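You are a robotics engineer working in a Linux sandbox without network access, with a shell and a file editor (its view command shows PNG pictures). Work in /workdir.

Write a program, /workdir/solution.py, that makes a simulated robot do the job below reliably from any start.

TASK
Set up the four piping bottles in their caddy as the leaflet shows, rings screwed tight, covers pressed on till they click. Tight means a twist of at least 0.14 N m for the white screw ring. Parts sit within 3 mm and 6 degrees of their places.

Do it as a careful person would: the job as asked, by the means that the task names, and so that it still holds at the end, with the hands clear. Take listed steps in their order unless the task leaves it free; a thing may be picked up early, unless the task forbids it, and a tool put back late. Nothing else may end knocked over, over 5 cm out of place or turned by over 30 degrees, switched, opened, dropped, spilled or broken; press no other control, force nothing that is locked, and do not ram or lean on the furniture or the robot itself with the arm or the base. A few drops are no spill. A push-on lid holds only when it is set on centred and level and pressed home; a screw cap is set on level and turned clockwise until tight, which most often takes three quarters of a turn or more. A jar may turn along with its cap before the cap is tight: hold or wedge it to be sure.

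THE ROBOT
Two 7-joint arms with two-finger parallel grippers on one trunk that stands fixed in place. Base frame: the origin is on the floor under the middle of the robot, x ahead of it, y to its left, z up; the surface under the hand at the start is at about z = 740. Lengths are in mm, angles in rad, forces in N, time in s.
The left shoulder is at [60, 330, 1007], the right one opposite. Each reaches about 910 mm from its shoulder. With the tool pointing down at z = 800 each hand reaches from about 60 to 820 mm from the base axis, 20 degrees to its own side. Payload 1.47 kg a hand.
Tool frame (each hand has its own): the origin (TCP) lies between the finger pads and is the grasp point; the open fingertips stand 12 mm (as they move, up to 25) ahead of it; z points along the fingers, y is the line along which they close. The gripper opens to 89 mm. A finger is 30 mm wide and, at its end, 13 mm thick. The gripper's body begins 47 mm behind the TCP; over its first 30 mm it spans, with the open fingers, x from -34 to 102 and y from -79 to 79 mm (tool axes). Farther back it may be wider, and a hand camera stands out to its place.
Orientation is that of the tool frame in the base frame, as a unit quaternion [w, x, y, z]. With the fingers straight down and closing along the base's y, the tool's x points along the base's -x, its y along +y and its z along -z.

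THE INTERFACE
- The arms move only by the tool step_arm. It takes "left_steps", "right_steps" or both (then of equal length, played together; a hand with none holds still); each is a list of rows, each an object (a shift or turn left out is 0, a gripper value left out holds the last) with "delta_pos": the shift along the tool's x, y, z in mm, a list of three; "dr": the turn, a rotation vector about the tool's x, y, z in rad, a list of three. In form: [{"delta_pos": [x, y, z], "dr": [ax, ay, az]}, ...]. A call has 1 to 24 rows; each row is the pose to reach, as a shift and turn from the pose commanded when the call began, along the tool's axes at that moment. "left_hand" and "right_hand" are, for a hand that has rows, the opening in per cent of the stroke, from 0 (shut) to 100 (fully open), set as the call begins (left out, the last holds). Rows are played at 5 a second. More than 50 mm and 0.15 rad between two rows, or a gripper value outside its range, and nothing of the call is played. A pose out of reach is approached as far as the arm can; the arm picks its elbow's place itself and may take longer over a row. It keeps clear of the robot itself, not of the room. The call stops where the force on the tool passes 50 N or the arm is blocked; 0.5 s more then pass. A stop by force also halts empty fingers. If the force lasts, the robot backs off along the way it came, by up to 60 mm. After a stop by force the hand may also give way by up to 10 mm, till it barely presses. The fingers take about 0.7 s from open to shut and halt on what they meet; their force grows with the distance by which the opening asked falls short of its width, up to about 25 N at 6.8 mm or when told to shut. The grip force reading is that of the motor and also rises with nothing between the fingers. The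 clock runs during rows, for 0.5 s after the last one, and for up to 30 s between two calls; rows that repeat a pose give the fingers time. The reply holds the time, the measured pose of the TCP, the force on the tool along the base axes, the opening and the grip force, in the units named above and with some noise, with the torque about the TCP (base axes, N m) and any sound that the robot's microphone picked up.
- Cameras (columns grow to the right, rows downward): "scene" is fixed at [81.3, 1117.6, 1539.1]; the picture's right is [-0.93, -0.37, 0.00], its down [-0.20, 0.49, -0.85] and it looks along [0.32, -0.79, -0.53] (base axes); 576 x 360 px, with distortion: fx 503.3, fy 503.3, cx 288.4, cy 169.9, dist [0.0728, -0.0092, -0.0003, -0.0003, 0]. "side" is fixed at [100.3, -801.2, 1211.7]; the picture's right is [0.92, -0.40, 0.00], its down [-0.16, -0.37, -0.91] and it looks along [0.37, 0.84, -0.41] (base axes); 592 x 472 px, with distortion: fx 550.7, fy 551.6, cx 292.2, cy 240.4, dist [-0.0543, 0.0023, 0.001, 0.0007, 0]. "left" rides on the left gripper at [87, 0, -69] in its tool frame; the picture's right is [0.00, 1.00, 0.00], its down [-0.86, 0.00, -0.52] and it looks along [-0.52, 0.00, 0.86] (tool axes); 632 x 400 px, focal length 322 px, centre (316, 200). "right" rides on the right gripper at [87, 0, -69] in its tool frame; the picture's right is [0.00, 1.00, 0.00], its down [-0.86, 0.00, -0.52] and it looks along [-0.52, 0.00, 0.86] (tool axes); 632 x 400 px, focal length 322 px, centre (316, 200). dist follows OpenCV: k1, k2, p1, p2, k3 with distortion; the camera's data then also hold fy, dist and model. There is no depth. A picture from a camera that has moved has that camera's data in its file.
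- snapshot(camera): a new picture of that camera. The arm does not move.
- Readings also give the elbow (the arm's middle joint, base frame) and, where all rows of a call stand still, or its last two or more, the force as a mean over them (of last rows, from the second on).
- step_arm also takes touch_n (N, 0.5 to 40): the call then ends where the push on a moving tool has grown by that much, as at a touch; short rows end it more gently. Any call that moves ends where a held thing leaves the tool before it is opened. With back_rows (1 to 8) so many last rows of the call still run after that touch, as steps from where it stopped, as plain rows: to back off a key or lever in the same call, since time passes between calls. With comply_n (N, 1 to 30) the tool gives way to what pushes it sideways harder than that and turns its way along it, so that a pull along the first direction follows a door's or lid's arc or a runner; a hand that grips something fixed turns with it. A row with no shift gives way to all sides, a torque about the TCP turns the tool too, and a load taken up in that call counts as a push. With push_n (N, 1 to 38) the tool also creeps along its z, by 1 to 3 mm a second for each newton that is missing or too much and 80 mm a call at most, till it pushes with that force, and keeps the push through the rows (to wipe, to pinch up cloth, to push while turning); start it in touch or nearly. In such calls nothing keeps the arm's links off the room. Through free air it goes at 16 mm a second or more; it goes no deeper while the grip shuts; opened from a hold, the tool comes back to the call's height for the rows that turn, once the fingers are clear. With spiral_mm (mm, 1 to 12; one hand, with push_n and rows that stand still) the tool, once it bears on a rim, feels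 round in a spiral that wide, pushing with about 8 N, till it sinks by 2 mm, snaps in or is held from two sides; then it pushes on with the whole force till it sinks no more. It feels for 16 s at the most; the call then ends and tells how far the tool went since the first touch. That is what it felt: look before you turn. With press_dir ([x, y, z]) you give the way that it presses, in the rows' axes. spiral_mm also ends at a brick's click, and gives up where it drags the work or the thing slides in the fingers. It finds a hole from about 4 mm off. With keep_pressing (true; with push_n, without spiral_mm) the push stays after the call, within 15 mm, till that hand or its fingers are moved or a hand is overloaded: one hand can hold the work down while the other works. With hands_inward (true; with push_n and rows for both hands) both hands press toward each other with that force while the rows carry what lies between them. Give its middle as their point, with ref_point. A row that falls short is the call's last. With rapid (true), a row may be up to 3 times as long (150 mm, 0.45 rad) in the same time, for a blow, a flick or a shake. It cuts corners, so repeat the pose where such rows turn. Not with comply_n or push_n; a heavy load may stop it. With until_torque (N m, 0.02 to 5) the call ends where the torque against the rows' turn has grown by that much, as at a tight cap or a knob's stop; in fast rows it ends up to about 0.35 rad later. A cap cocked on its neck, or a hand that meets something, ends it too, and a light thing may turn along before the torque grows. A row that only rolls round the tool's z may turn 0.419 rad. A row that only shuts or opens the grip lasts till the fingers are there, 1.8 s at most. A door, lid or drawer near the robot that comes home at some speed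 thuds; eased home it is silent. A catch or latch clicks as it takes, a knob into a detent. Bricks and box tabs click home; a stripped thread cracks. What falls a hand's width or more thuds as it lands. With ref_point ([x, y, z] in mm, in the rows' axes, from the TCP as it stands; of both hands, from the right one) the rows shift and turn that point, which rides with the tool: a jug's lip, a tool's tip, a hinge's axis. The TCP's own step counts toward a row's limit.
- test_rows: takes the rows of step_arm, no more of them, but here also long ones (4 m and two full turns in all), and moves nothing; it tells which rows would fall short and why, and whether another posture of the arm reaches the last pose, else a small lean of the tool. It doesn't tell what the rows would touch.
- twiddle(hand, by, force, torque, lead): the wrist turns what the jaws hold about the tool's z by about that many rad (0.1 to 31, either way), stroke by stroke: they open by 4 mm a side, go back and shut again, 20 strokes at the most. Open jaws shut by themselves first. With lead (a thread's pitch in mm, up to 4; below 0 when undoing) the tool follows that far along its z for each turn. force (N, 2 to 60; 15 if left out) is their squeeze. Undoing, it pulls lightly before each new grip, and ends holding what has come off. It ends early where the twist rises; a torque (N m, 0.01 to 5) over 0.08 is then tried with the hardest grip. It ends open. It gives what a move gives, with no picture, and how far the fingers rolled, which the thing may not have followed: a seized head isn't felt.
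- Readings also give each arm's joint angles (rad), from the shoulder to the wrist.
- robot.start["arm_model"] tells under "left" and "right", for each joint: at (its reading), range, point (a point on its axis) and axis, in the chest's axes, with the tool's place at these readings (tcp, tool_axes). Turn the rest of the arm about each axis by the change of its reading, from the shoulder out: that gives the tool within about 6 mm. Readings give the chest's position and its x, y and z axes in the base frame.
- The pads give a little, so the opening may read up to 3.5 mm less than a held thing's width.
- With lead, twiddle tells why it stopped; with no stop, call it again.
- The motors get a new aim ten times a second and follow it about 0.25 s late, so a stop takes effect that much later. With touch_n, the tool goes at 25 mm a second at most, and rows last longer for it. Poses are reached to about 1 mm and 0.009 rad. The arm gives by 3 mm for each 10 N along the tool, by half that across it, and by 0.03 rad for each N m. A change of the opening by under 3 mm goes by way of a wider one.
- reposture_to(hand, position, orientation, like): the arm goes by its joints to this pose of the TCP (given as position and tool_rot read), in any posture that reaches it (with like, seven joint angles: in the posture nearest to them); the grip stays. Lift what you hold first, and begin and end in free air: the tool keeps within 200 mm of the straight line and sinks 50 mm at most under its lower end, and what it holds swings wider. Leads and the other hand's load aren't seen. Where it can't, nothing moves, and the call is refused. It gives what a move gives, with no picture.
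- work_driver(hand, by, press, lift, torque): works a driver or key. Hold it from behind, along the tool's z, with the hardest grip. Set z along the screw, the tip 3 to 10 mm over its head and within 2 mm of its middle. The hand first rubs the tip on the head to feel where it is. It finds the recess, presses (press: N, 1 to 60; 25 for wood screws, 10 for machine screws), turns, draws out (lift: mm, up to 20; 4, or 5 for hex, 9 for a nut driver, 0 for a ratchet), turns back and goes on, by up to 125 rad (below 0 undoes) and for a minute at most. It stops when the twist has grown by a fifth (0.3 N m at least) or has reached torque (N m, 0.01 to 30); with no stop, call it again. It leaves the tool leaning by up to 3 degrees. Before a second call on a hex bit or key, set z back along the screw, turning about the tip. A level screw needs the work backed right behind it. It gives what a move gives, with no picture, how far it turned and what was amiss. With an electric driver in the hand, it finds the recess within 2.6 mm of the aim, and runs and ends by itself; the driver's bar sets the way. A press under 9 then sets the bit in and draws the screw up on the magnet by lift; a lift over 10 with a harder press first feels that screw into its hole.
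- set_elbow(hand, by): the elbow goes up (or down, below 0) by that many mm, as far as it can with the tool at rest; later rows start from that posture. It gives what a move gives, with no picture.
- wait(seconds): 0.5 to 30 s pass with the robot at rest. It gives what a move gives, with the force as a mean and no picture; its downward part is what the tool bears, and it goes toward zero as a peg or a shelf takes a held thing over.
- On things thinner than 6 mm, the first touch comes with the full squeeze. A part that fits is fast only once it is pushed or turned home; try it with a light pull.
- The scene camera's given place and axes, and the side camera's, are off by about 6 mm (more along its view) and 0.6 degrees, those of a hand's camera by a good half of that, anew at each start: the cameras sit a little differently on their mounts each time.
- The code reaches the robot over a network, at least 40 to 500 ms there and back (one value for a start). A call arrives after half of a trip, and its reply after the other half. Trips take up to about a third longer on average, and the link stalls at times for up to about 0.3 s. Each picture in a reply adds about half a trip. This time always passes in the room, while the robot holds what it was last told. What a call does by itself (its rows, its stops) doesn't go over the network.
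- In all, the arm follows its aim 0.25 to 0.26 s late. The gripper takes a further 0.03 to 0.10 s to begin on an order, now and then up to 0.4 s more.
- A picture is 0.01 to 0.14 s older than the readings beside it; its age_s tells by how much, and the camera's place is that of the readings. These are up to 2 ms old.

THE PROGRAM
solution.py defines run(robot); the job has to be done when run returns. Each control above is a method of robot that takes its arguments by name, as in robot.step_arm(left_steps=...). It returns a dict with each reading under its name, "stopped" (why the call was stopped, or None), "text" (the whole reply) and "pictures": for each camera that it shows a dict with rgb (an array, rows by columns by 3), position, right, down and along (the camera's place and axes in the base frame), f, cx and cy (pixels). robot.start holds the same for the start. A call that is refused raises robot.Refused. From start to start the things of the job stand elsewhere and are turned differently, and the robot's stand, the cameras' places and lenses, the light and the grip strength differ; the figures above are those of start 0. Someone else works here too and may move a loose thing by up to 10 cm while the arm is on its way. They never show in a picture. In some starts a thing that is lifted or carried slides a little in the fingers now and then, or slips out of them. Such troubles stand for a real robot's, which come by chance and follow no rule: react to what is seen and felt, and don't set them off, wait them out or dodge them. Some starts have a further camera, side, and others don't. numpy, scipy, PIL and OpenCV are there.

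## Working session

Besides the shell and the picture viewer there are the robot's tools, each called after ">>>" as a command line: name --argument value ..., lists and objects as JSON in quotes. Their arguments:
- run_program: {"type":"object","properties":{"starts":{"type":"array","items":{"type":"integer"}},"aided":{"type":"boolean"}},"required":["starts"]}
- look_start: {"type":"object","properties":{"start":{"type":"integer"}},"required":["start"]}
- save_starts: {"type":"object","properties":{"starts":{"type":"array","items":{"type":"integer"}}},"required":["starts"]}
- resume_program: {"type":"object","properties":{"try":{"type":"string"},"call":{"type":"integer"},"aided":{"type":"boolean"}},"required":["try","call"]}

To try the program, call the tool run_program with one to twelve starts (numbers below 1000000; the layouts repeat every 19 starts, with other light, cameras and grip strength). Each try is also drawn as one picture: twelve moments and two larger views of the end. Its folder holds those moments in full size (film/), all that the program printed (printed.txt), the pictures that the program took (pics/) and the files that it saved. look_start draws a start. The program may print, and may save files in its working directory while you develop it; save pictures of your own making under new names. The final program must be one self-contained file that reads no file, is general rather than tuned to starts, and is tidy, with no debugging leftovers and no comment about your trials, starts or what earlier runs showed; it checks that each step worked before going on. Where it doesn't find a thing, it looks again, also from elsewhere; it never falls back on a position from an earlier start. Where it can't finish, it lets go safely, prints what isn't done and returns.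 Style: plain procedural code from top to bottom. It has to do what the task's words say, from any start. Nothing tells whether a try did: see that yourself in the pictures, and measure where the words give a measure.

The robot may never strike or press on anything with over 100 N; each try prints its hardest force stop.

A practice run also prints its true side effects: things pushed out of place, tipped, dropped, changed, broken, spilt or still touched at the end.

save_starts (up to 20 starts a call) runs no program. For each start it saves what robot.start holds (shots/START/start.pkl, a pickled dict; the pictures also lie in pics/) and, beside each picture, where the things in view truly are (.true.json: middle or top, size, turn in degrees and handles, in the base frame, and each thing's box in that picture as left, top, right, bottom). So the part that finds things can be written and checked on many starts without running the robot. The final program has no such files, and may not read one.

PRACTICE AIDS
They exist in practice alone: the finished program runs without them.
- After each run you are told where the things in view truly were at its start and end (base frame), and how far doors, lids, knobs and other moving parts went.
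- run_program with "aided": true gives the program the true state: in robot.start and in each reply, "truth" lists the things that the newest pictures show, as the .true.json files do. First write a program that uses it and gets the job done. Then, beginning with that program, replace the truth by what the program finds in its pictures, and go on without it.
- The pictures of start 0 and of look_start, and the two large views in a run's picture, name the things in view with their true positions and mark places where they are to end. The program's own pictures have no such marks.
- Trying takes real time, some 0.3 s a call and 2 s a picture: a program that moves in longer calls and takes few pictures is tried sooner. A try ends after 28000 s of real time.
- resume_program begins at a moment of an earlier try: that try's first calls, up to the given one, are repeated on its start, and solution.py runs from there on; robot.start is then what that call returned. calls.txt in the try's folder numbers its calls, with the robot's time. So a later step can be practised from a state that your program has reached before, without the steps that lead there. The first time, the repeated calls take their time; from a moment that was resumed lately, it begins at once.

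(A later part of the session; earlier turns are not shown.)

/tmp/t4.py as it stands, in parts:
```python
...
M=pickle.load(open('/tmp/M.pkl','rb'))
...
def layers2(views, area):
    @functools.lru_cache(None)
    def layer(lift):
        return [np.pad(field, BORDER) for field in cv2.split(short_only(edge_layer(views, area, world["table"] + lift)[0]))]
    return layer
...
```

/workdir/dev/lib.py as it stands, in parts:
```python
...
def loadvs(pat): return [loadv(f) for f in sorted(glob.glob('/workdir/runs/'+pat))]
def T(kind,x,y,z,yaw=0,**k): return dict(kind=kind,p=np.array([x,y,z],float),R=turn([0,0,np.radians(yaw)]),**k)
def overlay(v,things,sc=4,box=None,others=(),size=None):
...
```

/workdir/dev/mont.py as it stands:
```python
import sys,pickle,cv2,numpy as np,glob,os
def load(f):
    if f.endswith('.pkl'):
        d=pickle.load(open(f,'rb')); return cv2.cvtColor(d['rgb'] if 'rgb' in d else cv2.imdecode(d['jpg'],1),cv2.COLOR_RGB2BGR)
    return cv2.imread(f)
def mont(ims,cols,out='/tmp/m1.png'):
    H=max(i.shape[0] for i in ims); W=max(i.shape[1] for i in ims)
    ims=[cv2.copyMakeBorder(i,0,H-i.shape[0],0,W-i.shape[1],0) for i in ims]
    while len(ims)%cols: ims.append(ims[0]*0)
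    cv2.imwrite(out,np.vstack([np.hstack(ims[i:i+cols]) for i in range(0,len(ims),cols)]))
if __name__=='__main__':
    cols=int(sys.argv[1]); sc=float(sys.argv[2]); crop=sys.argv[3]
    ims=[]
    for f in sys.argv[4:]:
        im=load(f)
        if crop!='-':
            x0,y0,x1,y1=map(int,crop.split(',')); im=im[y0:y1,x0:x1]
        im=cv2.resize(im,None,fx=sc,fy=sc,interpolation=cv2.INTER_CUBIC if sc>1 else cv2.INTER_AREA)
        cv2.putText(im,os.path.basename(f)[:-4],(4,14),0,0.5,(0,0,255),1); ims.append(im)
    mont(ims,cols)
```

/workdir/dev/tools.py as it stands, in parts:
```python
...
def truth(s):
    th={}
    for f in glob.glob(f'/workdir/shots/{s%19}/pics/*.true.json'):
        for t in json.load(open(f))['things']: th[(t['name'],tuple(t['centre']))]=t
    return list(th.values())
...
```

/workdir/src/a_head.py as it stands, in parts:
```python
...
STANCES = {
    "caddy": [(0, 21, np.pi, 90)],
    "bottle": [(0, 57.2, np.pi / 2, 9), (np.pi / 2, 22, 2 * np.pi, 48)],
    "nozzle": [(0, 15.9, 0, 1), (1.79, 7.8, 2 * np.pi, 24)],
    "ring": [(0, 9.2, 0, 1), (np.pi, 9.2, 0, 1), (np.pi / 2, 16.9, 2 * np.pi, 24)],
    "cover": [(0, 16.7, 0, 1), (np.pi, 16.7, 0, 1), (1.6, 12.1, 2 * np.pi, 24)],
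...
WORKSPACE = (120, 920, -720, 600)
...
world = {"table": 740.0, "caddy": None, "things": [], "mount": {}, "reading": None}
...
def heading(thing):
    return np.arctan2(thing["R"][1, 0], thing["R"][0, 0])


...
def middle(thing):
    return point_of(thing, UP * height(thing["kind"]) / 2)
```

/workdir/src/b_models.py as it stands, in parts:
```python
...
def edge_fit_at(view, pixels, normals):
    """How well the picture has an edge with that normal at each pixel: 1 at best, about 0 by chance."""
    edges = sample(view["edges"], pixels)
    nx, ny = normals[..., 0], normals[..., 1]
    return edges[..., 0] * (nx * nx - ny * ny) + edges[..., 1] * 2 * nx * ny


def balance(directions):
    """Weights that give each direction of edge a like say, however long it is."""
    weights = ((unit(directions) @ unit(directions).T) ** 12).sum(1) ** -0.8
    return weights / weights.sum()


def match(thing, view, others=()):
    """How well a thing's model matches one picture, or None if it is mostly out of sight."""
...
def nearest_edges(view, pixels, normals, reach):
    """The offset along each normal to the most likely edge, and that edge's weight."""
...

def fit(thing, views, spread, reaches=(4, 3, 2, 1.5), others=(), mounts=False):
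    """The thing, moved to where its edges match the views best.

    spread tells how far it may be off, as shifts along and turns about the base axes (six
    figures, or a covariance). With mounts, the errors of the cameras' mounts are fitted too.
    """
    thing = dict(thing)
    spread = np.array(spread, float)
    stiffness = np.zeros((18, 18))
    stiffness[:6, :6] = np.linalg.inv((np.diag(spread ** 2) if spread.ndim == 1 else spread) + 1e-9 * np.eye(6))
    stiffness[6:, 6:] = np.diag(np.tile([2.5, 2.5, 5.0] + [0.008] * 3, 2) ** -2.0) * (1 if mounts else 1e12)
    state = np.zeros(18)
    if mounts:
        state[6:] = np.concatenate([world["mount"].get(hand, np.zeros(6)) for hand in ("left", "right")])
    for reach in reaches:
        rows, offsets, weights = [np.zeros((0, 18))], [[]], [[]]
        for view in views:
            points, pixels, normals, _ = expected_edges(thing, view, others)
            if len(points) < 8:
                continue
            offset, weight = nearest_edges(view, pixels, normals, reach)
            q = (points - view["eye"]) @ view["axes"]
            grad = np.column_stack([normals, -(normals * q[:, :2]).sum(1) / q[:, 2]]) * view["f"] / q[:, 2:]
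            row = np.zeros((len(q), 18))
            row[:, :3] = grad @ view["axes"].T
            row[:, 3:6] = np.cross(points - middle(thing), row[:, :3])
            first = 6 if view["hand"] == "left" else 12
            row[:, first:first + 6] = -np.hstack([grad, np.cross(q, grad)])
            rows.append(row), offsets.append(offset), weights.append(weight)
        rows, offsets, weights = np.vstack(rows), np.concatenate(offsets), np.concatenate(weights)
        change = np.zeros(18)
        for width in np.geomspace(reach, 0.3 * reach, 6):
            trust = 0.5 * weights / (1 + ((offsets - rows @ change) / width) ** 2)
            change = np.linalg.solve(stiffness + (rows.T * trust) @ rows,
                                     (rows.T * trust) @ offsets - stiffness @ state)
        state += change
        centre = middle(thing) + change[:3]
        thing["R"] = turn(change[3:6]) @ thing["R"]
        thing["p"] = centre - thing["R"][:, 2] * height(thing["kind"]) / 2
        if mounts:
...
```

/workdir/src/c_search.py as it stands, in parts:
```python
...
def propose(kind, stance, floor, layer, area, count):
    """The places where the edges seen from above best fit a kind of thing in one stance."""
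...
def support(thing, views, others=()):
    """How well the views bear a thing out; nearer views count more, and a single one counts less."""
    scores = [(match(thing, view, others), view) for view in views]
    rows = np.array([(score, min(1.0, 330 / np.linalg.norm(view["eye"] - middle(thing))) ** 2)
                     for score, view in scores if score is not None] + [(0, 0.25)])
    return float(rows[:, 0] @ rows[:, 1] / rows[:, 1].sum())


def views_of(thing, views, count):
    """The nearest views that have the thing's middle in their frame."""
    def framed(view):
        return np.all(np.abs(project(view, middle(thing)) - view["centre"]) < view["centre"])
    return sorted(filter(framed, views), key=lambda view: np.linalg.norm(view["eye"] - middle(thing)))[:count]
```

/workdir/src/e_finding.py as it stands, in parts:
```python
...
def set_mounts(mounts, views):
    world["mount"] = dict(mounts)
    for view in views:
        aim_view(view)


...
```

>>> run_program --starts '[29,30,31,32,33,34,35,36,37]' --aided true

```text
start 29: the program ran to its end; ended at 122 s after 73 calls; force stops 0; side effects: none; picture: runs/014_start29/film.png
truly, at the start (base frame, mm): bottle caddy middle [421.0, -57.0, 761.0], turned -97.0 degrees; toffee bottle middle [634.0, 119.0, 798.0], turned -31.0 degrees; steel star nozzle middle [805.0, -324.0, 756.0], turned -16.0 degrees; chocolate bottle middle [638.0, 37.0, 798.0], turned 22.0 degrees; steel star nozzle middle [743.0, -244.0, 756.0], turned 77.0 degrees; raspberry bottle middle [542.0, 310.0, 798.0], turned -150.0 degrees; steel star nozzle middle [496.0, -484.0, 756.0], turned -85.0 degrees; pistachio bottle middle [690.0, -52.0, 798.0], turned -172.0 degrees; steel star nozzle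 middle [598.0, -392.0, 760.0], turned 172.0 degrees; white screw ring middle [612.0, -261.0, 753.0], turned 77.0 degrees; orange tip cover middle [711.0, -191.0, 757.0], turned -162.0 degrees; white screw ring middle [518.0, -107.0, 749.0], turned 50.0 degrees; brown tip cover middle [663.0, -111.0, 757.0], turned 19.0 degrees; white screw ring middle [598.0, -68.0, 749.0], turned 112.0 degrees; pink tip cover middle [752.0, -368.0, 757.0], turned 39.0 degrees; white screw ring middle [387.0, -266.0, 749.0], turned -66.0 degrees
truly, at the end (base frame, mm): bottle caddy middle [421.0, -57.0, 761.0], turned -97.0 degrees; toffee bottle middle [634.0, 119.0, 798.0], turned -31.0 degrees; steel star nozzle middle [805.0, -324.0, 756.0], turned -16.0 degrees; chocolate bottle middle [638.0, 37.0, 798.0], turned 22.0 degrees; steel star nozzle middle [743.0, -244.0, 756.0], turned 77.0 degrees; raspberry bottle middle [542.0, 310.0, 798.0], turned -150.0 degrees; steel star nozzle middle [496.0, -484.0, 756.0], turned -85.0 degrees; pistachio bottle middle [690.0, -52.0, 798.0], turned -172.0 degrees; steel star nozzle middle [598.0, -392.0, 760.0], turned 172.0 degrees; white screw ring middle [612.0, -261.0, 753.0], turned 77.0 degrees; orange tip cover middle [711.0, -191.0, 757.0], turned -162.0 degrees; white screw ring middle [518.0, -107.0, 749.0], turned 50.0 degrees; brown tip cover middle [663.0, -111.0, 757.0], turned 19.0 degrees; white screw ring middle [598.0, -68.0, 749.0], turned 112.0 degrees; pink tip cover middle [752.0, -368.0, 757.0], turned 39.0 degrees; white screw ring middle [387.0, -266.0, 749.0], turned -66.0 degrees

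start 30: the program ran to its end; ended at 116 s after 72 calls; force stops 0; side effects: none; picture: runs/014_start30/film.png
truly, at the start (base frame, mm): bottle caddy middle [305.0, 30.0, 761.0], turned -87.0 degrees; toffee bottle middle [484.0, -6.0, 798.0], turned -37.0 degrees; steel star nozzle middle [481.0, -78.0, 756.0], turned 5.0 degrees; chocolate bottle middle [495.0, 212.0, 798.0], turned 107.0 degrees; steel star nozzle middle [619.0, 41.0, 756.0], turned -5.0 degrees; raspberry bottle middle [578.0, 286.0, 798.0], turned 92.0 degrees; steel star nozzle middle [512.0, 56.0, 756.0], turned -150.0 degrees; pistachio bottle middle [404.0, 260.0, 798.0], turned 168.0 degrees; steel star nozzle middle [554.0, -121.0, 756.0], turned -121.0 degrees; white screw ring middle [610.0, -20.0, 749.0], turned -55.0 degrees; orange tip cover middle [521.0, -278.0, 761.0], turned 62.0 degrees; white screw ring middle [333.0, -209.0, 753.0], turned -113.0 degrees; brown tip cover middle [404.0, -132.0, 757.0], turned -124.0 degrees; white screw ring middle [395.0, -345.0, 753.0], turned 144.0 degrees; pink tip cover middle [565.0, -439.0, 757.0], turned 166.0 degrees; white screw ring middle [320.0, -437.0, 749.0], turned 173.0 degrees
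truly, at the end (base frame, mm): bottle caddy middle [305.0, 30.0, 761.0], turned -87.0 degrees; toffee bottle middle [484.0, -6.0, 798.0], turned -37.0 degrees; steel star nozzle middle [481.0, -78.0, 756.0], turned 5.0 degrees; chocolate bottle middle [495.0, 212.0, 798.0], turned 107.0 degrees; steel star nozzle middle [619.0, 41.0, 756.0], turned -5.0 degrees; raspberry bottle middle [578.0, 286.0, 798.0], turned 92.0 degrees; steel star nozzle middle [512.0, 56.0, 756.0], turned -150.0 degrees; pistachio bottle middle [404.0, 260.0, 798.0], turned 168.0 degrees; steel star nozzle middle [554.0, -121.0, 756.0], turned -121.0 degrees; white screw ring middle [610.0, -20.0, 749.0], turned -55.0 degrees; orange tip cover middle [521.0, -278.0, 761.0], turned 62.0 degrees; white screw ring middle [333.0, -209.0, 753.0], turned -113.0 degrees; brown tip cover middle [404.0, -132.0, 757.0], turned -124.0 degrees; white screw ring middle [395.0, -345.0, 753.0], turned 144.0 degrees; pink tip cover middle [565.0, -439.0, 757.0], turned 166.0 degrees; white screw ring middle [320.0, -437.0, 749.0], turned 173.0 degrees

start 31: the program ran to its end; ended at 114 s after 72 calls; force stops 0; side effects: none; picture: runs/014_start31/film.png
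truly, at the start (base frame, mm): bottle caddy middle [400.0, 75.0, 761.0], turned -90.0 degrees; toffee bottle middle [657.0, 283.0, 798.0], turned 68.0 degrees; steel star nozzle middle [661.0, 109.0, 756.0], turned 58.0 degrees; chocolate bottle middle [504.0, 312.0, 798.0], turned -51.0 degrees; steel star nozzle middle [764.0, -242.0, 756.0], turned -66.0 degrees; raspberry bottle middle [537.0, 136.0, 798.0], turned 64.0 degrees; steel star nozzle middle [532.0, -99.0, 748.0], turned 6.0 degrees; pistachio bottle middle [569.0, 218.0, 798.0], turned -158.0 degrees; steel star nozzle middle [473.0, 92.0, 756.0], turned -18.0 degrees; white screw ring middle [379.0, -278.0, 753.0], turned 22.0 degrees; orange tip cover middle [585.0, -76.0, 757.0], turned -127.0 degrees; white screw ring middle [504.0, 1.0, 749.0], turned -12.0 degrees; brown tip cover middle [430.0, -171.0, 761.0], turned 30.0 degrees; white screw ring middle [325.0, 1.0, 749.0], turned 42.0 degrees; pink tip cover middle [475.0, -379.0, 757.0], turned -120.0 degrees; white screw ring middle [479.0, -68.0, 749.0], turned 21.0 degrees
truly, at the end (base frame, mm): bottle caddy middle [400.0, 75.0, 761.0], turned -90.0 degrees; toffee bottle middle [657.0, 283.0, 798.0], turned 68.0 degrees; steel star nozzle middle [661.0, 109.0, 756.0], turned 58.0 degrees; chocolate bottle middle [504.0, 312.0, 798.0], turned -51.0 degrees; steel star nozzle middle [764.0, -242.0, 756.0], turned -66.0 degrees; raspberry bottle middle [537.0, 136.0, 798.0], turned 64.0 degrees; steel star nozzle middle [532.0, -99.0, 748.0], turned 6.0 degrees; pistachio bottle middle [569.0, 218.0, 798.0], turned -158.0 degrees; steel star nozzle middle [473.0, 92.0, 756.0], turned -18.0 degrees; white screw ring middle [379.0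, -278.0, 753.0], turned 22.0 degrees; orange tip cover middle [585.0, -76.0, 757.0], turned -127.0 degrees; white screw ring middle [504.0, 1.0, 749.0], turned -12.0 degrees; brown tip cover middle [430.0, -171.0, 761.0], turned 30.0 degrees; white screw ring middle [325.0, 1.0, 749.0], turned 42.0 degrees; pink tip cover middle [475.0, -379.0, 757.0], turned -120.0 degrees; white screw ring middle [479.0, -68.0, 749.0], turned 21.0 degrees

start 32: the program ran to its end; ended at 127 s after 72 calls; force stops 0; side effects: none; picture: runs/014_start32/film.png
truly, at the start (base frame, mm): bottle caddy middle [423.0, 93.0, 761.0], turned -86.0 degrees; toffee bottle middle [646.0, 138.0, 798.0], turned 93.0 degrees; steel star nozzle middle [588.0, -21.0, 748.0], turned -6.0 degrees; chocolate bottle middle [577.0, 126.0, 798.0], turned 156.0 degrees; steel star nozzle middle [695.0, 4.0, 756.0], turned -166.0 degrees; raspberry bottle middle [536.0, 20.0, 798.0], turned 80.0 degrees; steel star nozzle middle [677.0, 54.0, 756.0], turned -176.0 degrees; pistachio bottle middle [498.0, 453.0, 798.0], turned 87.0 degrees; steel star nozzle middle [627.0, -20.0, 756.0], turned -79.0 degrees; white screw ring middle [491.0, -363.0, 749.0], turned 178.0 degrees; orange tip cover middle [427.0, -371.0, 757.0], turned -170.0 degrees; white screw ring middle [709.0, -171.0, 749.0], turned -99.0 degrees; brown tip cover middle [380.0, -121.0, 757.0], turned 15.0 degrees; white screw ring middle [711.0, -284.0, 749.0], turned -177.0 degrees; pink tip cover middle [383.0, -246.0, 757.0], turned 44.0 degrees; white screw ring middle [514.0, -45.0, 749.0], turned 89.0 degrees
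truly, at the end (base frame, mm): bottle caddy middle [423.0, 93.0, 761.0], turned -86.0 degrees; toffee bottle middle [646.0, 138.0, 798.0], turned 93.0 degrees; steel star nozzle middle [588.0, -21.0, 748.0], turned -6.0 degrees; chocolate bottle middle [577.0, 126.0, 798.0], turned 156.0 degrees; steel star nozzle middle [695.0, 4.0, 756.0], turned -166.0 degrees; raspberry bottle middle [536.0, 20.0, 798.0], turned 80.0 degrees; steel star nozzle middle [677.0, 54.0, 756.0], turned -176.0 degrees; pistachio bottle middle [498.0, 453.0, 798.0], turned 87.0 degrees; steel star nozzle middle [627.0, -20.0, 756.0], turned -79.0 degrees; white screw ring middle [491.0, -363.0, 749.0], turned 178.0 degrees; orange tip cover middle [427.0, -371.0, 757.0], turned -170.0 degrees; white screw ring middle [709.0, -171.0, 749.0], turned -99.0 degrees; brown tip cover middle [380.0, -121.0, 757.0], turned 15.0 degrees; white screw ring middle [711.0, -284.0, 749.0], turned -177.0 degrees; pink tip cover middle [383.0, -246.0, 757.0], turned 44.0 degrees; white screw ring middle [514.0, -45.0, 749.0], turned 89.0 degrees

start 33: the program ran to its end; ended at 108 s after 72 calls; force stops 0; side effects: none; picture: runs/014_start33/film.png
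truly, at the start (base frame, mm): bottle caddy middle [271.0, 96.0, 761.0], turned -92.0 degrees; toffee bottle middle [547.0, 225.0, 798.0], turned 102.0 degrees; steel star nozzle middle [393.0, -41.0, 756.0], turned 176.0 degrees; chocolate bottle middle [423.0, 256.0, 798.0], turned 52.0 degrees; steel star nozzle middle [572.0, -324.0, 756.0], turned -103.0 degrees; raspberry bottle middle [346.0, 410.0, 798.0], turned -76.0 degrees; steel star nozzle middle [452.0, -364.0, 753.0], turned -11.0 degrees; pistachio bottle middle [558.0, 305.0, 798.0], turned -79.0 degrees; steel star nozzle middle [420.0, -316.0, 760.0], turned 169.0 degrees; white screw ring middle [342.0, -97.0, 749.0], turned 149.0 degrees; orange tip cover middle [240.0, -421.0, 757.0], turned -70.0 degrees; white screw ring middle [204.0, -228.0, 749.0], turned 122.0 degrees; brown tip cover middle [296.0, -444.0, 757.0], turned 48.0 degrees; white screw ring middle [464.0, 54.0, 749.0], turned 40.0 degrees; pink tip cover middle [492.0, -6.0, 757.0], turned -8.0 degrees; white screw ring middle [247.0, -143.0, 749.0], turned 96.0 degrees
truly, at the end (base frame, mm): bottle caddy middle [271.0, 96.0, 761.0], turned -92.0 degrees; toffee bottle middle [547.0, 225.0, 798.0], turned 102.0 degrees; steel star nozzle middle [393.0, -41.0, 756.0], turned 176.0 degrees; chocolate bottle middle [423.0, 256.0, 798.0], turned 52.0 degrees; steel star nozzle middle [572.0, -324.0, 756.0], turned -103.0 degrees; raspberry bottle middle [346.0, 410.0, 798.0], turned -76.0 degrees; steel star nozzle middle [452.0, -364.0, 753.0], turned -11.0 degrees; pistachio bottle middle [558.0, 305.0, 798.0], turned -79.0 degrees; steel star nozzle middle [420.0, -316.0, 760.0], turned 169.0 degrees; white screw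 ring middle [342.0, -97.0, 749.0], turned 149.0 degrees; orange tip cover middle [240.0, -421.0, 757.0], turned -70.0 degrees; white screw ring middle [204.0, -228.0, 749.0], turned 122.0 degrees; brown tip cover middle [296.0, -444.0, 757.0], turned 48.0 degrees; white screw ring middle [464.0, 54.0, 749.0], turned 40.0 degrees; pink tip cover middle [492.0, -6.0, 757.0], turned -8.0 degrees; white screw ring middle [247.0, -143.0, 749.0], turned 96.0 degrees

start 34: the program ran to its end; ended at 113 s after 72 calls; force stops 0; side effects: none; picture: runs/014_start34/film.png
truly, at the start (base frame, mm): bottle caddy middle [469.0, 65.0, 761.0], turned 78.0 degrees; toffee bottle middle [591.0, 69.0, 798.0], turned 151.0 degrees; steel star nozzle middle [588.0, -174.0, 756.0], turned -153.0 degrees; chocolate bottle middle [675.0, 51.0, 798.0], turned 66.0 degrees; steel star nozzle middle [385.0, -131.0, 756.0], turned -129.0 degrees; raspberry bottle middle [659.0, 169.0, 798.0], turned -83.0 degrees; steel star nozzle middle [495.0, -149.0, 756.0], turned -45.0 degrees; pistachio bottle middle [494.0, 296.0, 798.0], turned -78.0 degrees; steel star nozzle middle [797.0, -217.0, 756.0], turned 11.0 degrees; white screw ring middle [621.0, -64.0, 749.0], turned 33.0 degrees; orange tip cover middle [639.0, -485.0, 757.0], turned 146.0 degrees; white screw ring middle [380.0, -453.0, 749.0], turned -23.0 degrees; brown tip cover middle [493.0, -480.0, 757.0], turned 53.0 degrees; white screw ring middle [351.0, -229.0, 749.0], turned -9.0 degrees; pink tip cover middle [464.0, -314.0, 761.0], turned -177.0 degrees; white screw ring middle [712.0, -125.0, 749.0], turned -172.0 degrees
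truly, at the end (base frame, mm): bottle caddy middle [469.0, 65.0, 761.0], turned 78.0 degrees; toffee bottle middle [591.0, 69.0, 798.0], turned 151.0 degrees; steel star nozzle middle [588.0, -174.0, 756.0], turned -153.0 degrees; chocolate bottle middle [675.0, 51.0, 798.0], turned 66.0 degrees; steel star nozzle middle [385.0, -131.0, 756.0], turned -129.0 degrees; raspberry bottle middle [659.0, 169.0, 798.0], turned -83.0 degrees; steel star nozzle middle [495.0, -149.0, 756.0], turned -45.0 degrees; pistachio bottle middle [494.0, 296.0, 798.0], turned -78.0 degrees; steel star nozzle middle [797.0, -217.0, 756.0], turned 11.0 degrees; white screw ring middle [621.0, -64.0, 749.0], turned 33.0 degrees; orange tip cover middle [639.0, -485.0, 757.0], turned 146.0 degrees; white screw ring middle [380.0, -453.0, 749.0], turned -23.0 degrees; brown tip cover middle [493.0, -480.0, 757.0], turned 53.0 degrees; white screw ring middle [351.0, -229.0, 749.0], turned -9.0 degrees; pink tip cover middle [464.0, -314.0, 761.0], turned -177.0 degrees; white screw ring middle [712.0, -125.0, 749.0], turned -172.0 degrees

start 35: the program ran to its end; ended at 125 s after 72 calls; force stops 0; side effects: none; picture: runs/014_start35/film.png
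truly, at the start (base frame, mm): bottle caddy middle [345.0, 18.0, 761.0], turned -94.0 degrees; toffee bottle middle [482.0, -66.0, 798.0], turned -83.0 degrees; steel star nozzle middle [493.0, -438.0, 756.0], turned -89.0 degrees; chocolate bottle middle [642.0, 261.0, 798.0], turned -32.0 degrees; steel star nozzle middle [284.0, -371.0, 756.0], turned 42.0 degrees; raspberry bottle middle [584.0, 375.0, 798.0], turned -111.0 degrees; steel star nozzle middle [332.0, -446.0, 756.0], turned -116.0 degrees; pistachio bottle middle [297.0, 279.0, 798.0], turned 98.0 degrees; steel star nozzle middle [257.0, -261.0, 756.0], turned -79.0 degrees; white screw ring middle [470.0, -209.0, 753.0], turned 1.0 degrees; orange tip cover middle [265.0, -195.0, 757.0], turned -14.0 degrees; white screw ring middle [472.0, -130.0, 749.0], turned -133.0 degrees; brown tip cover middle [499.0, 36.0, 757.0], turned 174.0 degrees; white screw ring middle [623.0, 63.0, 749.0], turned -65.0 degrees; pink tip cover middle [698.0, -286.0, 757.0], turned 64.0 degrees; white screw ring middle [623.0, -243.0, 749.0], turned 107.0 degrees
truly, at the end (base frame, mm): bottle caddy middle [345.0, 18.0, 761.0], turned -94.0 degrees; toffee bottle middle [482.0, -66.0, 798.0], turned -83.0 degrees; steel star nozzle middle [493.0, -438.0, 756.0], turned -89.0 degrees; chocolate bottle middle [642.0, 261.0, 798.0], turned -32.0 degrees; steel star nozzle middle [284.0, -371.0, 756.0], turned 42.0 degrees; raspberry bottle middle [584.0, 375.0, 798.0], turned -111.0 degrees; steel star nozzle middle [332.0, -446.0, 756.0], turned -116.0 degrees; pistachio bottle middle [297.0, 279.0, 798.0], turned 98.0 degrees; steel star nozzle middle [257.0, -261.0, 756.0], turned -79.0 degrees; white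 screw ring middle [470.0, -209.0, 753.0], turned 1.0 degrees; orange tip cover middle [265.0, -195.0, 757.0], turned -14.0 degrees; white screw ring middle [472.0, -130.0, 749.0], turned -133.0 degrees; brown tip cover middle [499.0, 36.0, 757.0], turned 174.0 degrees; white screw ring middle [623.0, 63.0, 749.0], turned -65.0 degrees; pink tip cover middle [698.0, -286.0, 757.0], turned 64.0 degrees; white screw ring middle [623.0, -243.0, 749.0], turned 107.0 degrees

start 36: the program ran to its end; ended at 137 s after 73 calls; force stops 0; side effects: none; picture: runs/014_start36/film.png
truly, at the start (base frame, mm): bottle caddy middle [542.0, -35.0, 761.0], turned -89.0 degrees; toffee bottle middle [656.0, 117.0, 798.0], turned 30.0 degrees; steel star nozzle middle [557.0, -312.0, 760.0], turned -136.0 degrees; chocolate bottle middle [594.0, 228.0, 798.0], turned -163.0 degrees; steel star nozzle middle [630.0, -266.0, 760.0], turned -172.0 degrees; raspberry bottle middle [515.0, 356.0, 798.0], turned 138.0 degrees; steel star nozzle middle [492.0, -398.0, 760.0], turned 112.0 degrees; pistachio bottle middle [774.0, 107.0, 798.0], turned -155.0 degrees; steel star nozzle middle [462.0, -166.0, 756.0], turned -65.0 degrees; white screw ring middle [633.0, -371.0, 753.0], turned -143.0 degrees; orange tip cover middle [465.0, -68.0, 757.0], turned -54.0 degrees; white screw ring middle [550.0, -391.0, 753.0], turned -57.0 degrees; brown tip cover middle [503.0, -272.0, 761.0], turned -69.0 degrees; white screw ring middle [607.0, -483.0, 749.0], turned 136.0 degrees; pink tip cover middle [828.0, -453.0, 757.0], turned -57.0 degrees; white screw ring middle [745.0, -96.0, 749.0], turned 137.0 degrees
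truly, at the end (base frame, mm): bottle caddy middle [542.0, -35.0, 761.0], turned -89.0 degrees; toffee bottle middle [656.0, 117.0, 798.0], turned 30.0 degrees; steel star nozzle middle [557.0, -312.0, 760.0], turned -136.0 degrees; chocolate bottle middle [594.0, 228.0, 798.0], turned -163.0 degrees; steel star nozzle middle [630.0, -266.0, 760.0], turned -172.0 degrees; raspberry bottle middle [515.0, 356.0, 798.0], turned 138.0 degrees; steel star nozzle middle [492.0, -398.0, 760.0], turned 112.0 degrees; pistachio bottle middle [774.0, 107.0, 798.0], turned -155.0 degrees; steel star nozzle middle [462.0, -166.0, 756.0], turned -65.0 degrees; white screw ring middle [633.0, -371.0, 753.0], turned -143.0 degrees; orange tip cover middle [465.0, -68.0, 757.0], turned -54.0 degrees; white screw ring middle [550.0, -391.0, 753.0], turned -57.0 degrees; brown tip cover middle [503.0, -272.0, 761.0], turned -69.0 degrees; white screw ring middle [607.0, -483.0, 749.0], turned 136.0 degrees; pink tip cover middle [828.0, -453.0, 757.0], turned -57.0 degrees; white screw ring middle [745.0, -96.0, 749.0], turned 137.0 degrees

start 37: the program ran to its end; ended at 137 s after 72 calls; force stops 0; side effects: none; picture: runs/014_start37/film.png
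truly, at the start (base frame, mm): bottle caddy middle [272.0, 15.0, 761.0], turned 91.0 degrees; toffee bottle middle [392.0, 271.0, 798.0], turned -77.0 degrees; steel star nozzle middle [419.0, -12.0, 756.0], turned -5.0 degrees; chocolate bottle middle [503.0, 304.0, 798.0], turned -71.0 degrees; steel star nozzle middle [346.0, -212.0, 748.0], turned -177.0 degrees; raspberry bottle middle [434.0, 74.0, 798.0], turned -150.0 degrees; steel star nozzle middle [540.0, 125.0, 756.0], turned -112.0 degrees; pistachio bottle middle [304.0, 277.0, 798.0], turned -81.0 degrees; steel star nozzle middle [228.0, -381.0, 756.0], turned -9.0 degrees; white screw ring middle [591.0, -104.0, 749.0], turned -45.0 degrees; orange tip cover middle [596.0, -398.0, 757.0], turned -172.0 degrees; white screw ring middle [597.0, -267.0, 749.0], turned 174.0 degrees; brown tip cover middle [225.0, -185.0, 757.0], turned -90.0 degrees; white screw ring middle [253.0, -480.0, 749.0], turned 61.0 degrees; pink tip cover middle [533.0, -114.0, 757.0], turned 8.0 degrees; white screw ring middle [446.0, -115.0, 749.0], turned -152.0 degrees
truly, at the end (base frame, mm): bottle caddy middle [272.0, 15.0, 761.0], turned 91.0 degrees; toffee bottle middle [392.0, 271.0, 798.0], turned -77.0 degrees; steel star nozzle middle [419.0, -12.0, 756.0], turned -5.0 degrees; chocolate bottle middle [503.0, 304.0, 798.0], turned -71.0 degrees; steel star nozzle middle [346.0, -212.0, 748.0], turned -177.0 degrees; raspberry bottle middle [434.0, 74.0, 798.0], turned -150.0 degrees; steel star nozzle middle [540.0, 125.0, 756.0], turned -112.0 degrees; pistachio bottle middle [304.0, 277.0, 798.0], turned -81.0 degrees; steel star nozzle middle [228.0, -381.0, 756.0], turned -9.0 degrees; white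 screw ring middle [591.0, -104.0, 749.0], turned -45.0 degrees; orange tip cover middle [596.0, -398.0, 757.0], turned -172.0 degrees; white screw ring middle [597.0, -267.0, 749.0], turned 174.0 degrees; brown tip cover middle [225.0, -185.0, 757.0], turned -90.0 degrees; white screw ring middle [253.0, -480.0, 749.0], turned 61.0 degrees; pink tip cover middle [533.0, -114.0, 757.0], turned 8.0 degrees; white screw ring middle [446.0, -115.0, 749.0], turned -152.0 degrees
```

```bash
cd /workdir; for s in 29 30 31 32 33 34 35 36 37; do tail -1 runs/014_start$s/log.txt | sed 's/array//g'; done; ls -la --time-style=full-iso runs/014_start*/log.txt | cut -c30-90; du -sh runs/014_start29; grep -v "\[\]$" runs/014_start*/moves.txt | head
```

```text
[  122] caddy [420.  -57.1 739.7] -97.3474344265539 10 0.7869128658185177 {'left': ([-4.4, -1.8,  4. ,  2.4,  1.1, -3.1]), 'right': ([-0.6, -1.7, -2.3, -4. , -2.2,  3.6])} 154.7625288963318
[  116] caddy [305.2  30.  739.5] -87.18643206785868 10 0.7938523547869136 {'left': ([ 0.6,  0. ,  0.9,  2.5, -2.5,  5.3]), 'right': ([ 5.5, -1.7,  9.4, -1.2,  0.9,  2.5])} 139.92780017852783
[  114] caddy [400.   75.3 739.9] -89.94784855843062 10 0.7718241937667629 {'left': ([-0.5, -2.2, -3.8,  2.7, -0.1, -1.8]), 'right': ([-1.7, -0.1, -1.6, -0. ,  0.3, -1.6])} 142.95065069198608
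[  126] caddy [423.   93.1 739.8] -85.48438197222933 10 0.7463492972178515 {'left': ([-3. ,  2.4, -2.9,  3.6,  5.4,  1.3]), 'right': ([-1.1, -1.6, -0.4,  3.7, -0.4, -2.1])} 150.70854234695435
[  108] caddy [270.5  95.6 739.8] -92.30566405758543 10 0.7923297008585216 {'left': ([ 1.2, -2.6, -0.6, -2.4, -0.4, -1. ]), 'right': ([-1.3,  0.3,  2. ,  0.5,  3.1, -7.3])} 128.78622221946716
[  113] caddy [468.7  65.6 739.7] 77.81851053250246 10 0.7595564383075496 {'left': ([-1.7,  1.9,  1.3,  4.1, -0.7, -0.6]), 'right': ([0.1, 0.4, 5.4, 1.7, 2.3, 0.8])} 146.59586668014526
[  125] caddy [344.1  17.7 739.9] -94.29771471752181 10 0.7888163627642362 {'left': ([ 2.9,  0. , -5.3, -5. , -2.9, -1.1]), 'right': ([ 2. , -2.5, -3.8,  0.7, -3.8,  1.2])} 148.4354281425476
[  137] caddy [542.6 -35.3 739.4] -88.61599600750323 10 0.530489711394003 {'left': ([-0.2,  4.6,  0.2, -0.7,  1.6, -4.3]), 'right': ([ -6.1,   0.9,   1.6, -18. ,  11.6,   4.7])} 161.37725949287415
[  136] caddy [271.9  15.1 739.9] 90.89754943680593 10 0.58393500568133 {'left': ([-1.9,  0.7, -1.5, -5.1,  2.4, -3.6]), 'right': ([ 0.4, -1. , -2.3, -5.6,  0.5, 11.9])} 151.49764251708984
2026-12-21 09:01:36.286449347 +0000 runs/014_start29/log.txt
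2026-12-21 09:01:20.982449347 +0000 runs/014_start30/log.txt
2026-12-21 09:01:52.354449347 +0000 runs/014_start31/log.txt
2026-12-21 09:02:02.902449347 +0000 runs/014_start32/log.txt
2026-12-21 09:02:05.394449347 +0000 runs/014_start33/log.txt
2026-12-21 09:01:55.318449347 +0000 runs/014_start34/log.txt
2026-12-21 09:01:29.954449347 +0000 runs/014_start35/log.txt
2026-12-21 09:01:42.870449347 +0000 runs/014_start36/log.txt
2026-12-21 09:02:03.170449347 +0000 runs/014_start37/log.txt
27M	runs/014_start29
runs/014_start31/moves.txt:#55 p26 [   80] step_arm right [415.1  94.6 940.8] F [0.1, 1.0, 0.9] gap 88.8 {'right_hand': 100.0} ['right hand out of reach, approached as far as the arm can: row 11 (row']
runs/014_start32/moves.txt:#55 p26 [   89] step_arm right [440.2 103.5 939.6] F [0.3, 0.3, -0.3] gap 88.7 {'right_hand': 100.0} ['right hand out of reach, approached as far as the arm can: row 10 (row']
runs/014_start34/moves.txt:#55 p26 [   78] step_arm right [486.3  76.9 940.4] F [0.4, -0.2, 0.1] gap 89.1 {'right_hand': 100.0} ['right hand out of reach, approached as far as the arm can: row 11 (row']
```

```bash
cd /workdir; grep -n "^5[45]\b\| 5[45] " runs/014_start31/calls.txt | cut -c1-400 | head -5; sed -n 25,29p runs/014_start31/moves.txt | cut -c1-200; cat > /tmp/t7.py <<'E'
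exec(open('/workdir/dev/lib.py').read())
ims=[]
for s in (36,37):
    world['mount'],cad=pickle.load(open('runs/014_start%d/cal.pk'%s,'rb'))
    vs=loadvs('014_start%d/s*.pkl'%s); print(s,[round(match(cad,v) or 0,2) for v in vs[24:]])
    for v in (vs[24],vs[26],vs[30]): ims.append(overlay(v,[cad],sc=1,box=(0,0,632,400)))
mont(ims,3)
E
python3 /tmp/t7.py
```

```text
54:54 76.5 s snapshot
55:55 79.5 s step_arm
#47 p22 [   53] step_arm right [ 528.1 -514.9  985.7] F [0.9, 1.0, -0.1] gap 88.8 {'right_hand': 100.0} []
#49 p23 [   55] step_arm right [ 616.2 -487.3  983.6] F [1.5, -0.4, 1.0] gap 88.8 {'right_hand': 100.0} []
#51 p24 [   72] step_arm right [392.8  71.1 940.7] F [-0.7, 0.0, -0.3] gap 88.8 {'right_hand': 100.0} []
#53 p25 [   76] step_arm right [431.7  26.5 938.9] F [0.7, -0.5, -0.3] gap 88.8 {'right_hand': 100.0} []
#55 p26 [   80] step_arm right [415.1  94.6 940.8] F [0.1, 1.0, 0.9] gap 88.8 {'right_hand': 100.0} ['right hand out of reach, approached as far as the arm can: row 11 (row']
36 [0.25, 0.48, 0.3, 0.16, 0.29, 0.81, 0.79, 0.72, 0.82, 0.81]
37 [0.38, 0.36, 0.25, 0.4, 0.53, 0.76, 0.81, 0.83, 0.82, 0.85]
```

View /tmp/m1.png

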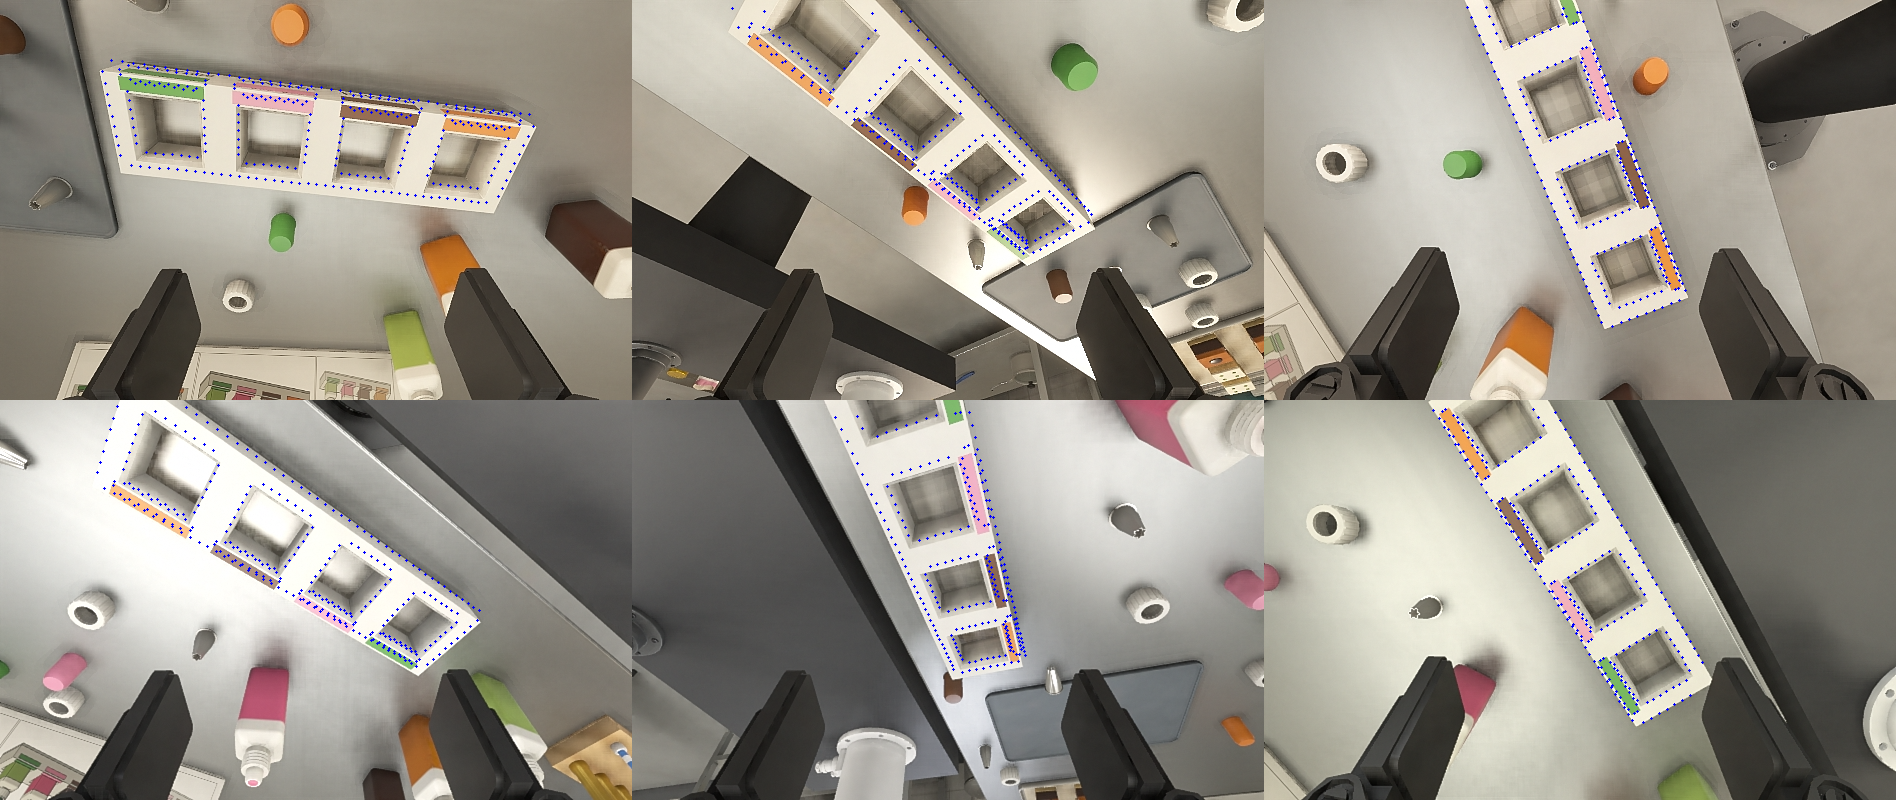

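```bash
cd /workdir; python3 - <<'E'
s=open('src/b_models.py').read()
s=s.replace('''def fit(thing, views, spread, reaches=(4, 3, 2, 1.5), others=(), mounts=False):
    """The thing, moved to where its edges match the views best.

    spread tells how far it may be off, as shifts along and turns about the base axes (six
    figures, or a covariance). With mounts, the errors of the cameras' mounts are fitted too.
    """''','''def best_shift(view, pixels, normals, reach):
    """The shift of all the pixels together, by up to reach, that lays them best on edges."""
    shifts = np.array(list(itertools.product(np.arange(-reach, reach + 0.1, 1.5), repeat=2)))
    scores = edge_fit_at(view, pixels + shifts[:, None], normals) @ balance(normals)
    return shifts[np.argmax(scores * (1 - 0.15 * (shifts ** 2).sum(1) / reach ** 2))]


def fit(thing, views, spread, reaches=(4, 3, 2, 1.5), others=(), mounts=False):
    """The thing, moved to where its edges match the views best.

    spread tells how far it may be off, as shifts along and turns about the base axes (six
    figures, or a covariance); reaches, how many pixels away edges are sought in each round.
    With mounts, the errors of the cameras' mounts are fitted too.
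    """''')
s=s.replace('''            offset, weight = nearest_edges(view, pixels, normals, reach)
''','''            shift = best_shift(view, pixels, normals, reach) if reach > 4 else np.zeros(2)
            offset, weight = nearest_edges(view, pixels + shift, normals, min(reach, 4))
            offset += normals @ shift
''')
s=s.replace("np.geomspace(reach, 0.3 * reach, 6)","np.geomspace(reach, 0.3 * min(reach, 4), 8)")
open('src/b_models.py','w').write(s)
E
cat > /tmp/t7.py <<'E'
exec(open('/workdir/dev/lib.py').read())
for s in map(int,sys.argv[1:]):
    vs=loadvs('014_start%d/s*.pkl'%s); set_mounts({},vs); t0=time.time()
    tr=[t for t in truth(s) if 'caddy' in t['name']][0]
    cad=T('caddy',tr['centre'][0]+4,tr['centre'][1]-4,740,tr['yaw']+1)
    cad=fit(cad,vs[24:]+views_of(cad,vs[:24],8),[5,5,.3,0,0,.03],(21,12,6,4,3,2,1.5),mounts=True); set_mounts(world['mount'],vs)
    print(s,cad['p'][:2]-tr['centre'][:2],round(np.degrees(heading(cad))-tr['yaw'],1),np.array([match(cad,v) or 0 for v in vs[24:]]),*[m*[1,1,1,1e3,1e3,1e3] for m in world['mount'].values()],'%.1f'%(time.time()-t0))
    pickle.dump((world['mount'],cad),open('runs/014_start%d/cal.pk'%s,'wb'))
E
(python3 /tmp/t7.py 29 30 31 32 33 > /tmp/o1 & python3 /tmp/t7.py 34 35 36 37 >/tmp/o2; wait); cat /tmp/o1 /tmp/o2
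```

```text
29 [-0.96 -0.11] -0.4 [0.78 0.77 0.76 0.85 0.84 0.79 0.82 0.79 0.83 0.82] [-4.18 -1.76  3.88  2.72  0.38 -2.8 ] [-0.6  -1.69 -2.29 -4.02 -2.33  3.68] 1.1
30 [ 0.24 -0.05] -0.2 [0.79 0.83 0.77 0.85 0.85 0.77 0.82 0.81 0.82 0.82] [ 0.65  0.    0.9   2.45 -2.47  5.24] [ 5.46 -1.64  9.4  -0.91  1.    2.39] 1.2
31 [0.01 0.33] 0.1 [0.76 0.79 0.81 0.77 0.8  0.77 0.8  0.79 0.82 0.79] [-0.54 -2.12 -3.88  2.92 -0.02 -2.24] [-1.55 -0.3  -1.64 -0.58 -0.05 -2.  ] 1.4
32 [-0.04  0.07] 0.5 [0.68 0.71 0.73 0.64 0.85 0.79 0.82 0.75 0.85 0.83] [-2.9   2.79 -3.09  4.93  4.9   1.08] [-1.11 -1.54 -0.46  3.61 -0.36 -2.12] 1.5
33 [-0.52 -0.37] -0.3 [0.76 0.8  0.83 0.78 0.8  0.78 0.85 0.81 0.85 0.86] [ 1.24 -2.53 -0.62 -2.08 -0.55 -0.95] [-1.27  0.27  1.99  0.54  3.04 -7.22] 0.6
34 [-0.26  0.63] -0.2 [0.72 0.75 0.8  0.83 0.8  0.8  0.82 0.76 0.75 0.76] [-1.91  2.12  1.31  4.92 -0.13 -0.35] [0.09 0.35 5.39 1.69 2.46 0.8 ] 1.2
35 [-0.93 -0.33] -0.3 [0.76 0.78 0.79 0.83 0.84 0.79 0.81 0.77 0.87 0.85] [ 2.92  0.05 -5.3  -5.04 -2.91 -1.07] [ 2.06 -2.5  -3.76  0.76 -3.82  1.3 ] 1.4
36 [ 0.52 -0.49] 0.4 [0.8  0.8  0.75 0.77 0.78 0.81 0.79 0.71 0.82 0.81] [ 0.02  4.57  0.1  -0.87  0.66 -4.66] [-2.22 -1.21  1.87  3.61  2.35  1.76] 1.3
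37 [-0.09 -0.12] -0.1 [0.75 0.8  0.8  0.83 0.83 0.75 0.8  0.82 0.81 0.84] [-1.63  0.84 -1.5  -4.74  1.48 -3.66] [ 1.05 -2.69 -2.31  6.58  7.18  2.63] 1.5
```

```bash
cd /workdir; cat > /tmp/t8.py <<'E'
exec(open('/tmp/t4.py').read().split('for s in map')[0])
def data(s):
    if s<29: world['mount'],cad=M[s]; return loadvs('006_start%d/s*.pkl'%s),cad
    world['mount'],cad=pickle.load(open('runs/014_start%d/cal.pk'%s,'rb')); return loadvs('014_start%d/s*.pkl'%s),cad
def redo(v,hp,fl):
    image=v['image']
    if hp: image=image-cv2.GaussianBlur(image,(0,0),hp)
    dx, dy = (cv2.Sobel(image, cv2.CV_32F, *order) / 8 for order in ((1, 0), (0, 1)))
    twice = np.dstack([(dx * dx - dy * dy).mean(2), 2 * (dx * dy).mean(2)])
    power = np.hypot(twice[..., 0], twice[..., 1])
    floor = max(fl, 8 * float(np.median(power)))
    v['edges']=twice / (cv2.dilate(power, np.ones((5, 5) if hp else (3,3))) + floor)[..., None]; v.pop('level',None); return floor
if __name__=='__main__':
  for s in map(int,sys.argv[1:]):
    vs,cad=data(s); TR=truth(s); off=cad['p']-[t for t in TR if 'caddy' in t['name']][0]['centre']; off[2]=0
    for hp,fl in ((0,4),(0,16),(3,2),(6,4)):
        f0=np.median([redo(v,hp,fl) for v in vs])
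        area=WORKSPACE; lay=layers2(vs,area); c=[]
        for k,st in enumerate(STANCES['nozzle']):
            c+=[dict(t,rank=i) for i,t in enumerate(propose('nozzle',st,741,lay,area,(20,45)[k]))]
        res=[]
        for t in c:
            use=views_of(t,vs,5)
            f=fit(t,use,[3,3,2.5,0,0,.2],(4,2.5,1.5)); res.append((support(f,use),f,use))
        res.sort(key=lambda r:-r[0]); keep=[]
        for m,f,use in res:
            if all(np.linalg.norm(middle(f)[:2]-middle(g)[:2])>15 for _,g,_ in keep): keep.append((m,f,use))
        tr=[];fa=[]
        for m,f,use in keep:
            d,n=min([(np.linalg.norm((middle(f)-off)[:2]-t['centre'][:2]),t['name']) for t in TR])
            if d<20 and 'nozzle' not in n: continue
            (tr if d<8 else fa).append('%.2f#%d'%(m,f['rank'])+('L' if f['R'][2,2]<.5 else ''))
        print(s,hp,fl,'floor%.0f'%f0,' '.join(tr),' | ',' '.join(fa[:4]),flush=True)
E
(python3 /tmp/t8.py 20 22 25 27 > /tmp/o1 & python3 /tmp/t8.py 31 32 33 37 >/tmp/o2; wait); cat /tmp/o1 /tmp/o2
```

```text
20 0 4 floor4 0.52#2 0.50#1 0.39#13 0.31#8L  |  0.44#0 0.31#18 0.28#3L 0.28#17L
20 0 16 floor16 0.51#2 0.49#1 0.36#10 0.26#13L  |  0.40#0 0.27#37L 0.27#18 0.27#11
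20 3 2 floor2 0.43#4 0.42#2 0.38#7 0.25#14L  |  0.40#0 0.28#23L 0.27#35L 0.25#12
20 6 4 floor4 0.45#4 0.42#2 0.35#8 0.26#6L  |  0.42#3 0.30#20L 0.25#15L 0.25#10
22 0 4 floor4 0.53#5 0.52#0 0.47#1  |  0.42#3 0.29#18L 0.29#0L 0.29#10L
22 0 16 floor16 0.51#5 0.50#0 0.47#1  |  0.40#3 0.27#1L 0.27#17L 0.27#6L
22 3 2 floor2 0.43#6 0.39#0 0.38#2  |  0.37#4 0.27#42L 0.24#30L 0.24#8
22 6 4 floor4 0.43#5 0.41#0 0.41#3 0.19#37L  |  0.40#4 0.29#24L 0.25#11L 0.24#21L
25 0 4 floor4 0.52#4 0.47#9 0.41#18 0.39#20L  |  0.38#2 0.32#15 0.31#17 0.30#1L
25 0 16 floor16 0.51#3 0.45#8 0.40#13 0.37#11L  |  0.35#2 0.30#14 0.28#2L 0.28#17
25 3 2 floor2 0.41#5 0.36#7 0.33#10 0.31#23L  |  0.31#2 0.30#0 0.28#11 0.27#0L
25 6 4 floor4 0.43#6 0.37#10 0.35#13 0.32#12L  |  0.35#0 0.29#12 0.29#11 0.28#3
27 0 4 floor4 0.52#2 0.51#0 0.48#1L 0.39#13L  |  0.36#5L 0.33#9 0.31#15 0.30#21L
27 0 16 floor16 0.51#1 0.50#0 0.45#0L 0.37#4L  |  0.31#5L 0.30#6 0.28#17L 0.27#10
27 3 2 floor2 0.41#3 0.40#2 0.38#3L 0.33#13L  |  0.29#0 0.27#32L 0.27#0L 0.24#11
27 6 4 floor4 0.44#3 0.43#2 0.40#1L 0.34#5L  |  0.34#0 0.29#3L 0.26#17L 0.25#12
31 0 4 floor4 0.54#0 0.47#4 0.43#18  |  0.31#34L 0.31#15L 0.30#4L 0.30#36L
31 0 16 floor16 0.52#0 0.46#4 0.37#14 0.37#44L  |  0.29#3L 0.28#30L 0.27#38L 0.26#0L
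31 3 2 floor2 0.43#0 0.38#6 0.33#10 0.27#29L  |  0.27#6L 0.25#26L 0.25#20L 0.24#34L
31 6 4 floor4 0.46#0 0.39#7 0.32#11  |  0.28#19L 0.27#22L 0.26#10 0.25#20L
32 0 4 floor4 0.52#1 0.49#0 0.47#18  |  0.35#4 0.30#41L 0.30#33L 0.30#0L
32 0 16 floor16 0.51#1 0.48#0 0.47#11  |  0.31#4 0.28#36L 0.28#0L 0.27#1L
32 3 2 floor2 0.42#4 0.40#3 0.38#9  |  0.31#2 0.25#19 0.25#12L 0.24#2L
32 6 4 floor4 0.42#3 0.40#4 0.39#11  |  0.33#2 0.25#12 0.25#27L 0.25#12L
33 0 4 floor4 0.55#1 0.52#2 0.51#0 0.38#12L  |  0.31#20L 0.31#8 0.31#15L 0.30#9L
33 0 16 floor16 0.53#1 0.51#2 0.50#0 0.35#10L  |  0.29#17L 0.28#8 0.28#8L 0.27#0L
33 3 2 floor2 0.42#1 0.41#0 0.39#2 0.29#38L  |  0.27#4 0.25#27L 0.24#1L 0.24#25L
33 6 4 floor4 0.44#0 0.42#3 0.39#6 0.30#10L  |  0.34#1 0.27#27L 0.25#40L 0.24#4L
37 0 4 floor4 0.49#3 0.49#2 0.47#4 0.40#43L  |  0.33#0L 0.31#6L 0.31#18L 0.30#10
37 0 16 floor16 0.48#2 0.46#4 0.46#3 0.38#24L  |  0.29#2L 0.29#8 0.28#13L 0.28#19L
37 3 2 floor2 0.39#1 0.37#4 0.36#7 0.28#16L  |  0.27#3 0.25#10L 0.25#3L 0.24#11
37 6 4 floor4 0.40#7 0.40#6 0.39#3 0.29#22L  |  0.32#2 0.27#43L 0.27#11L 0.26#3L
```

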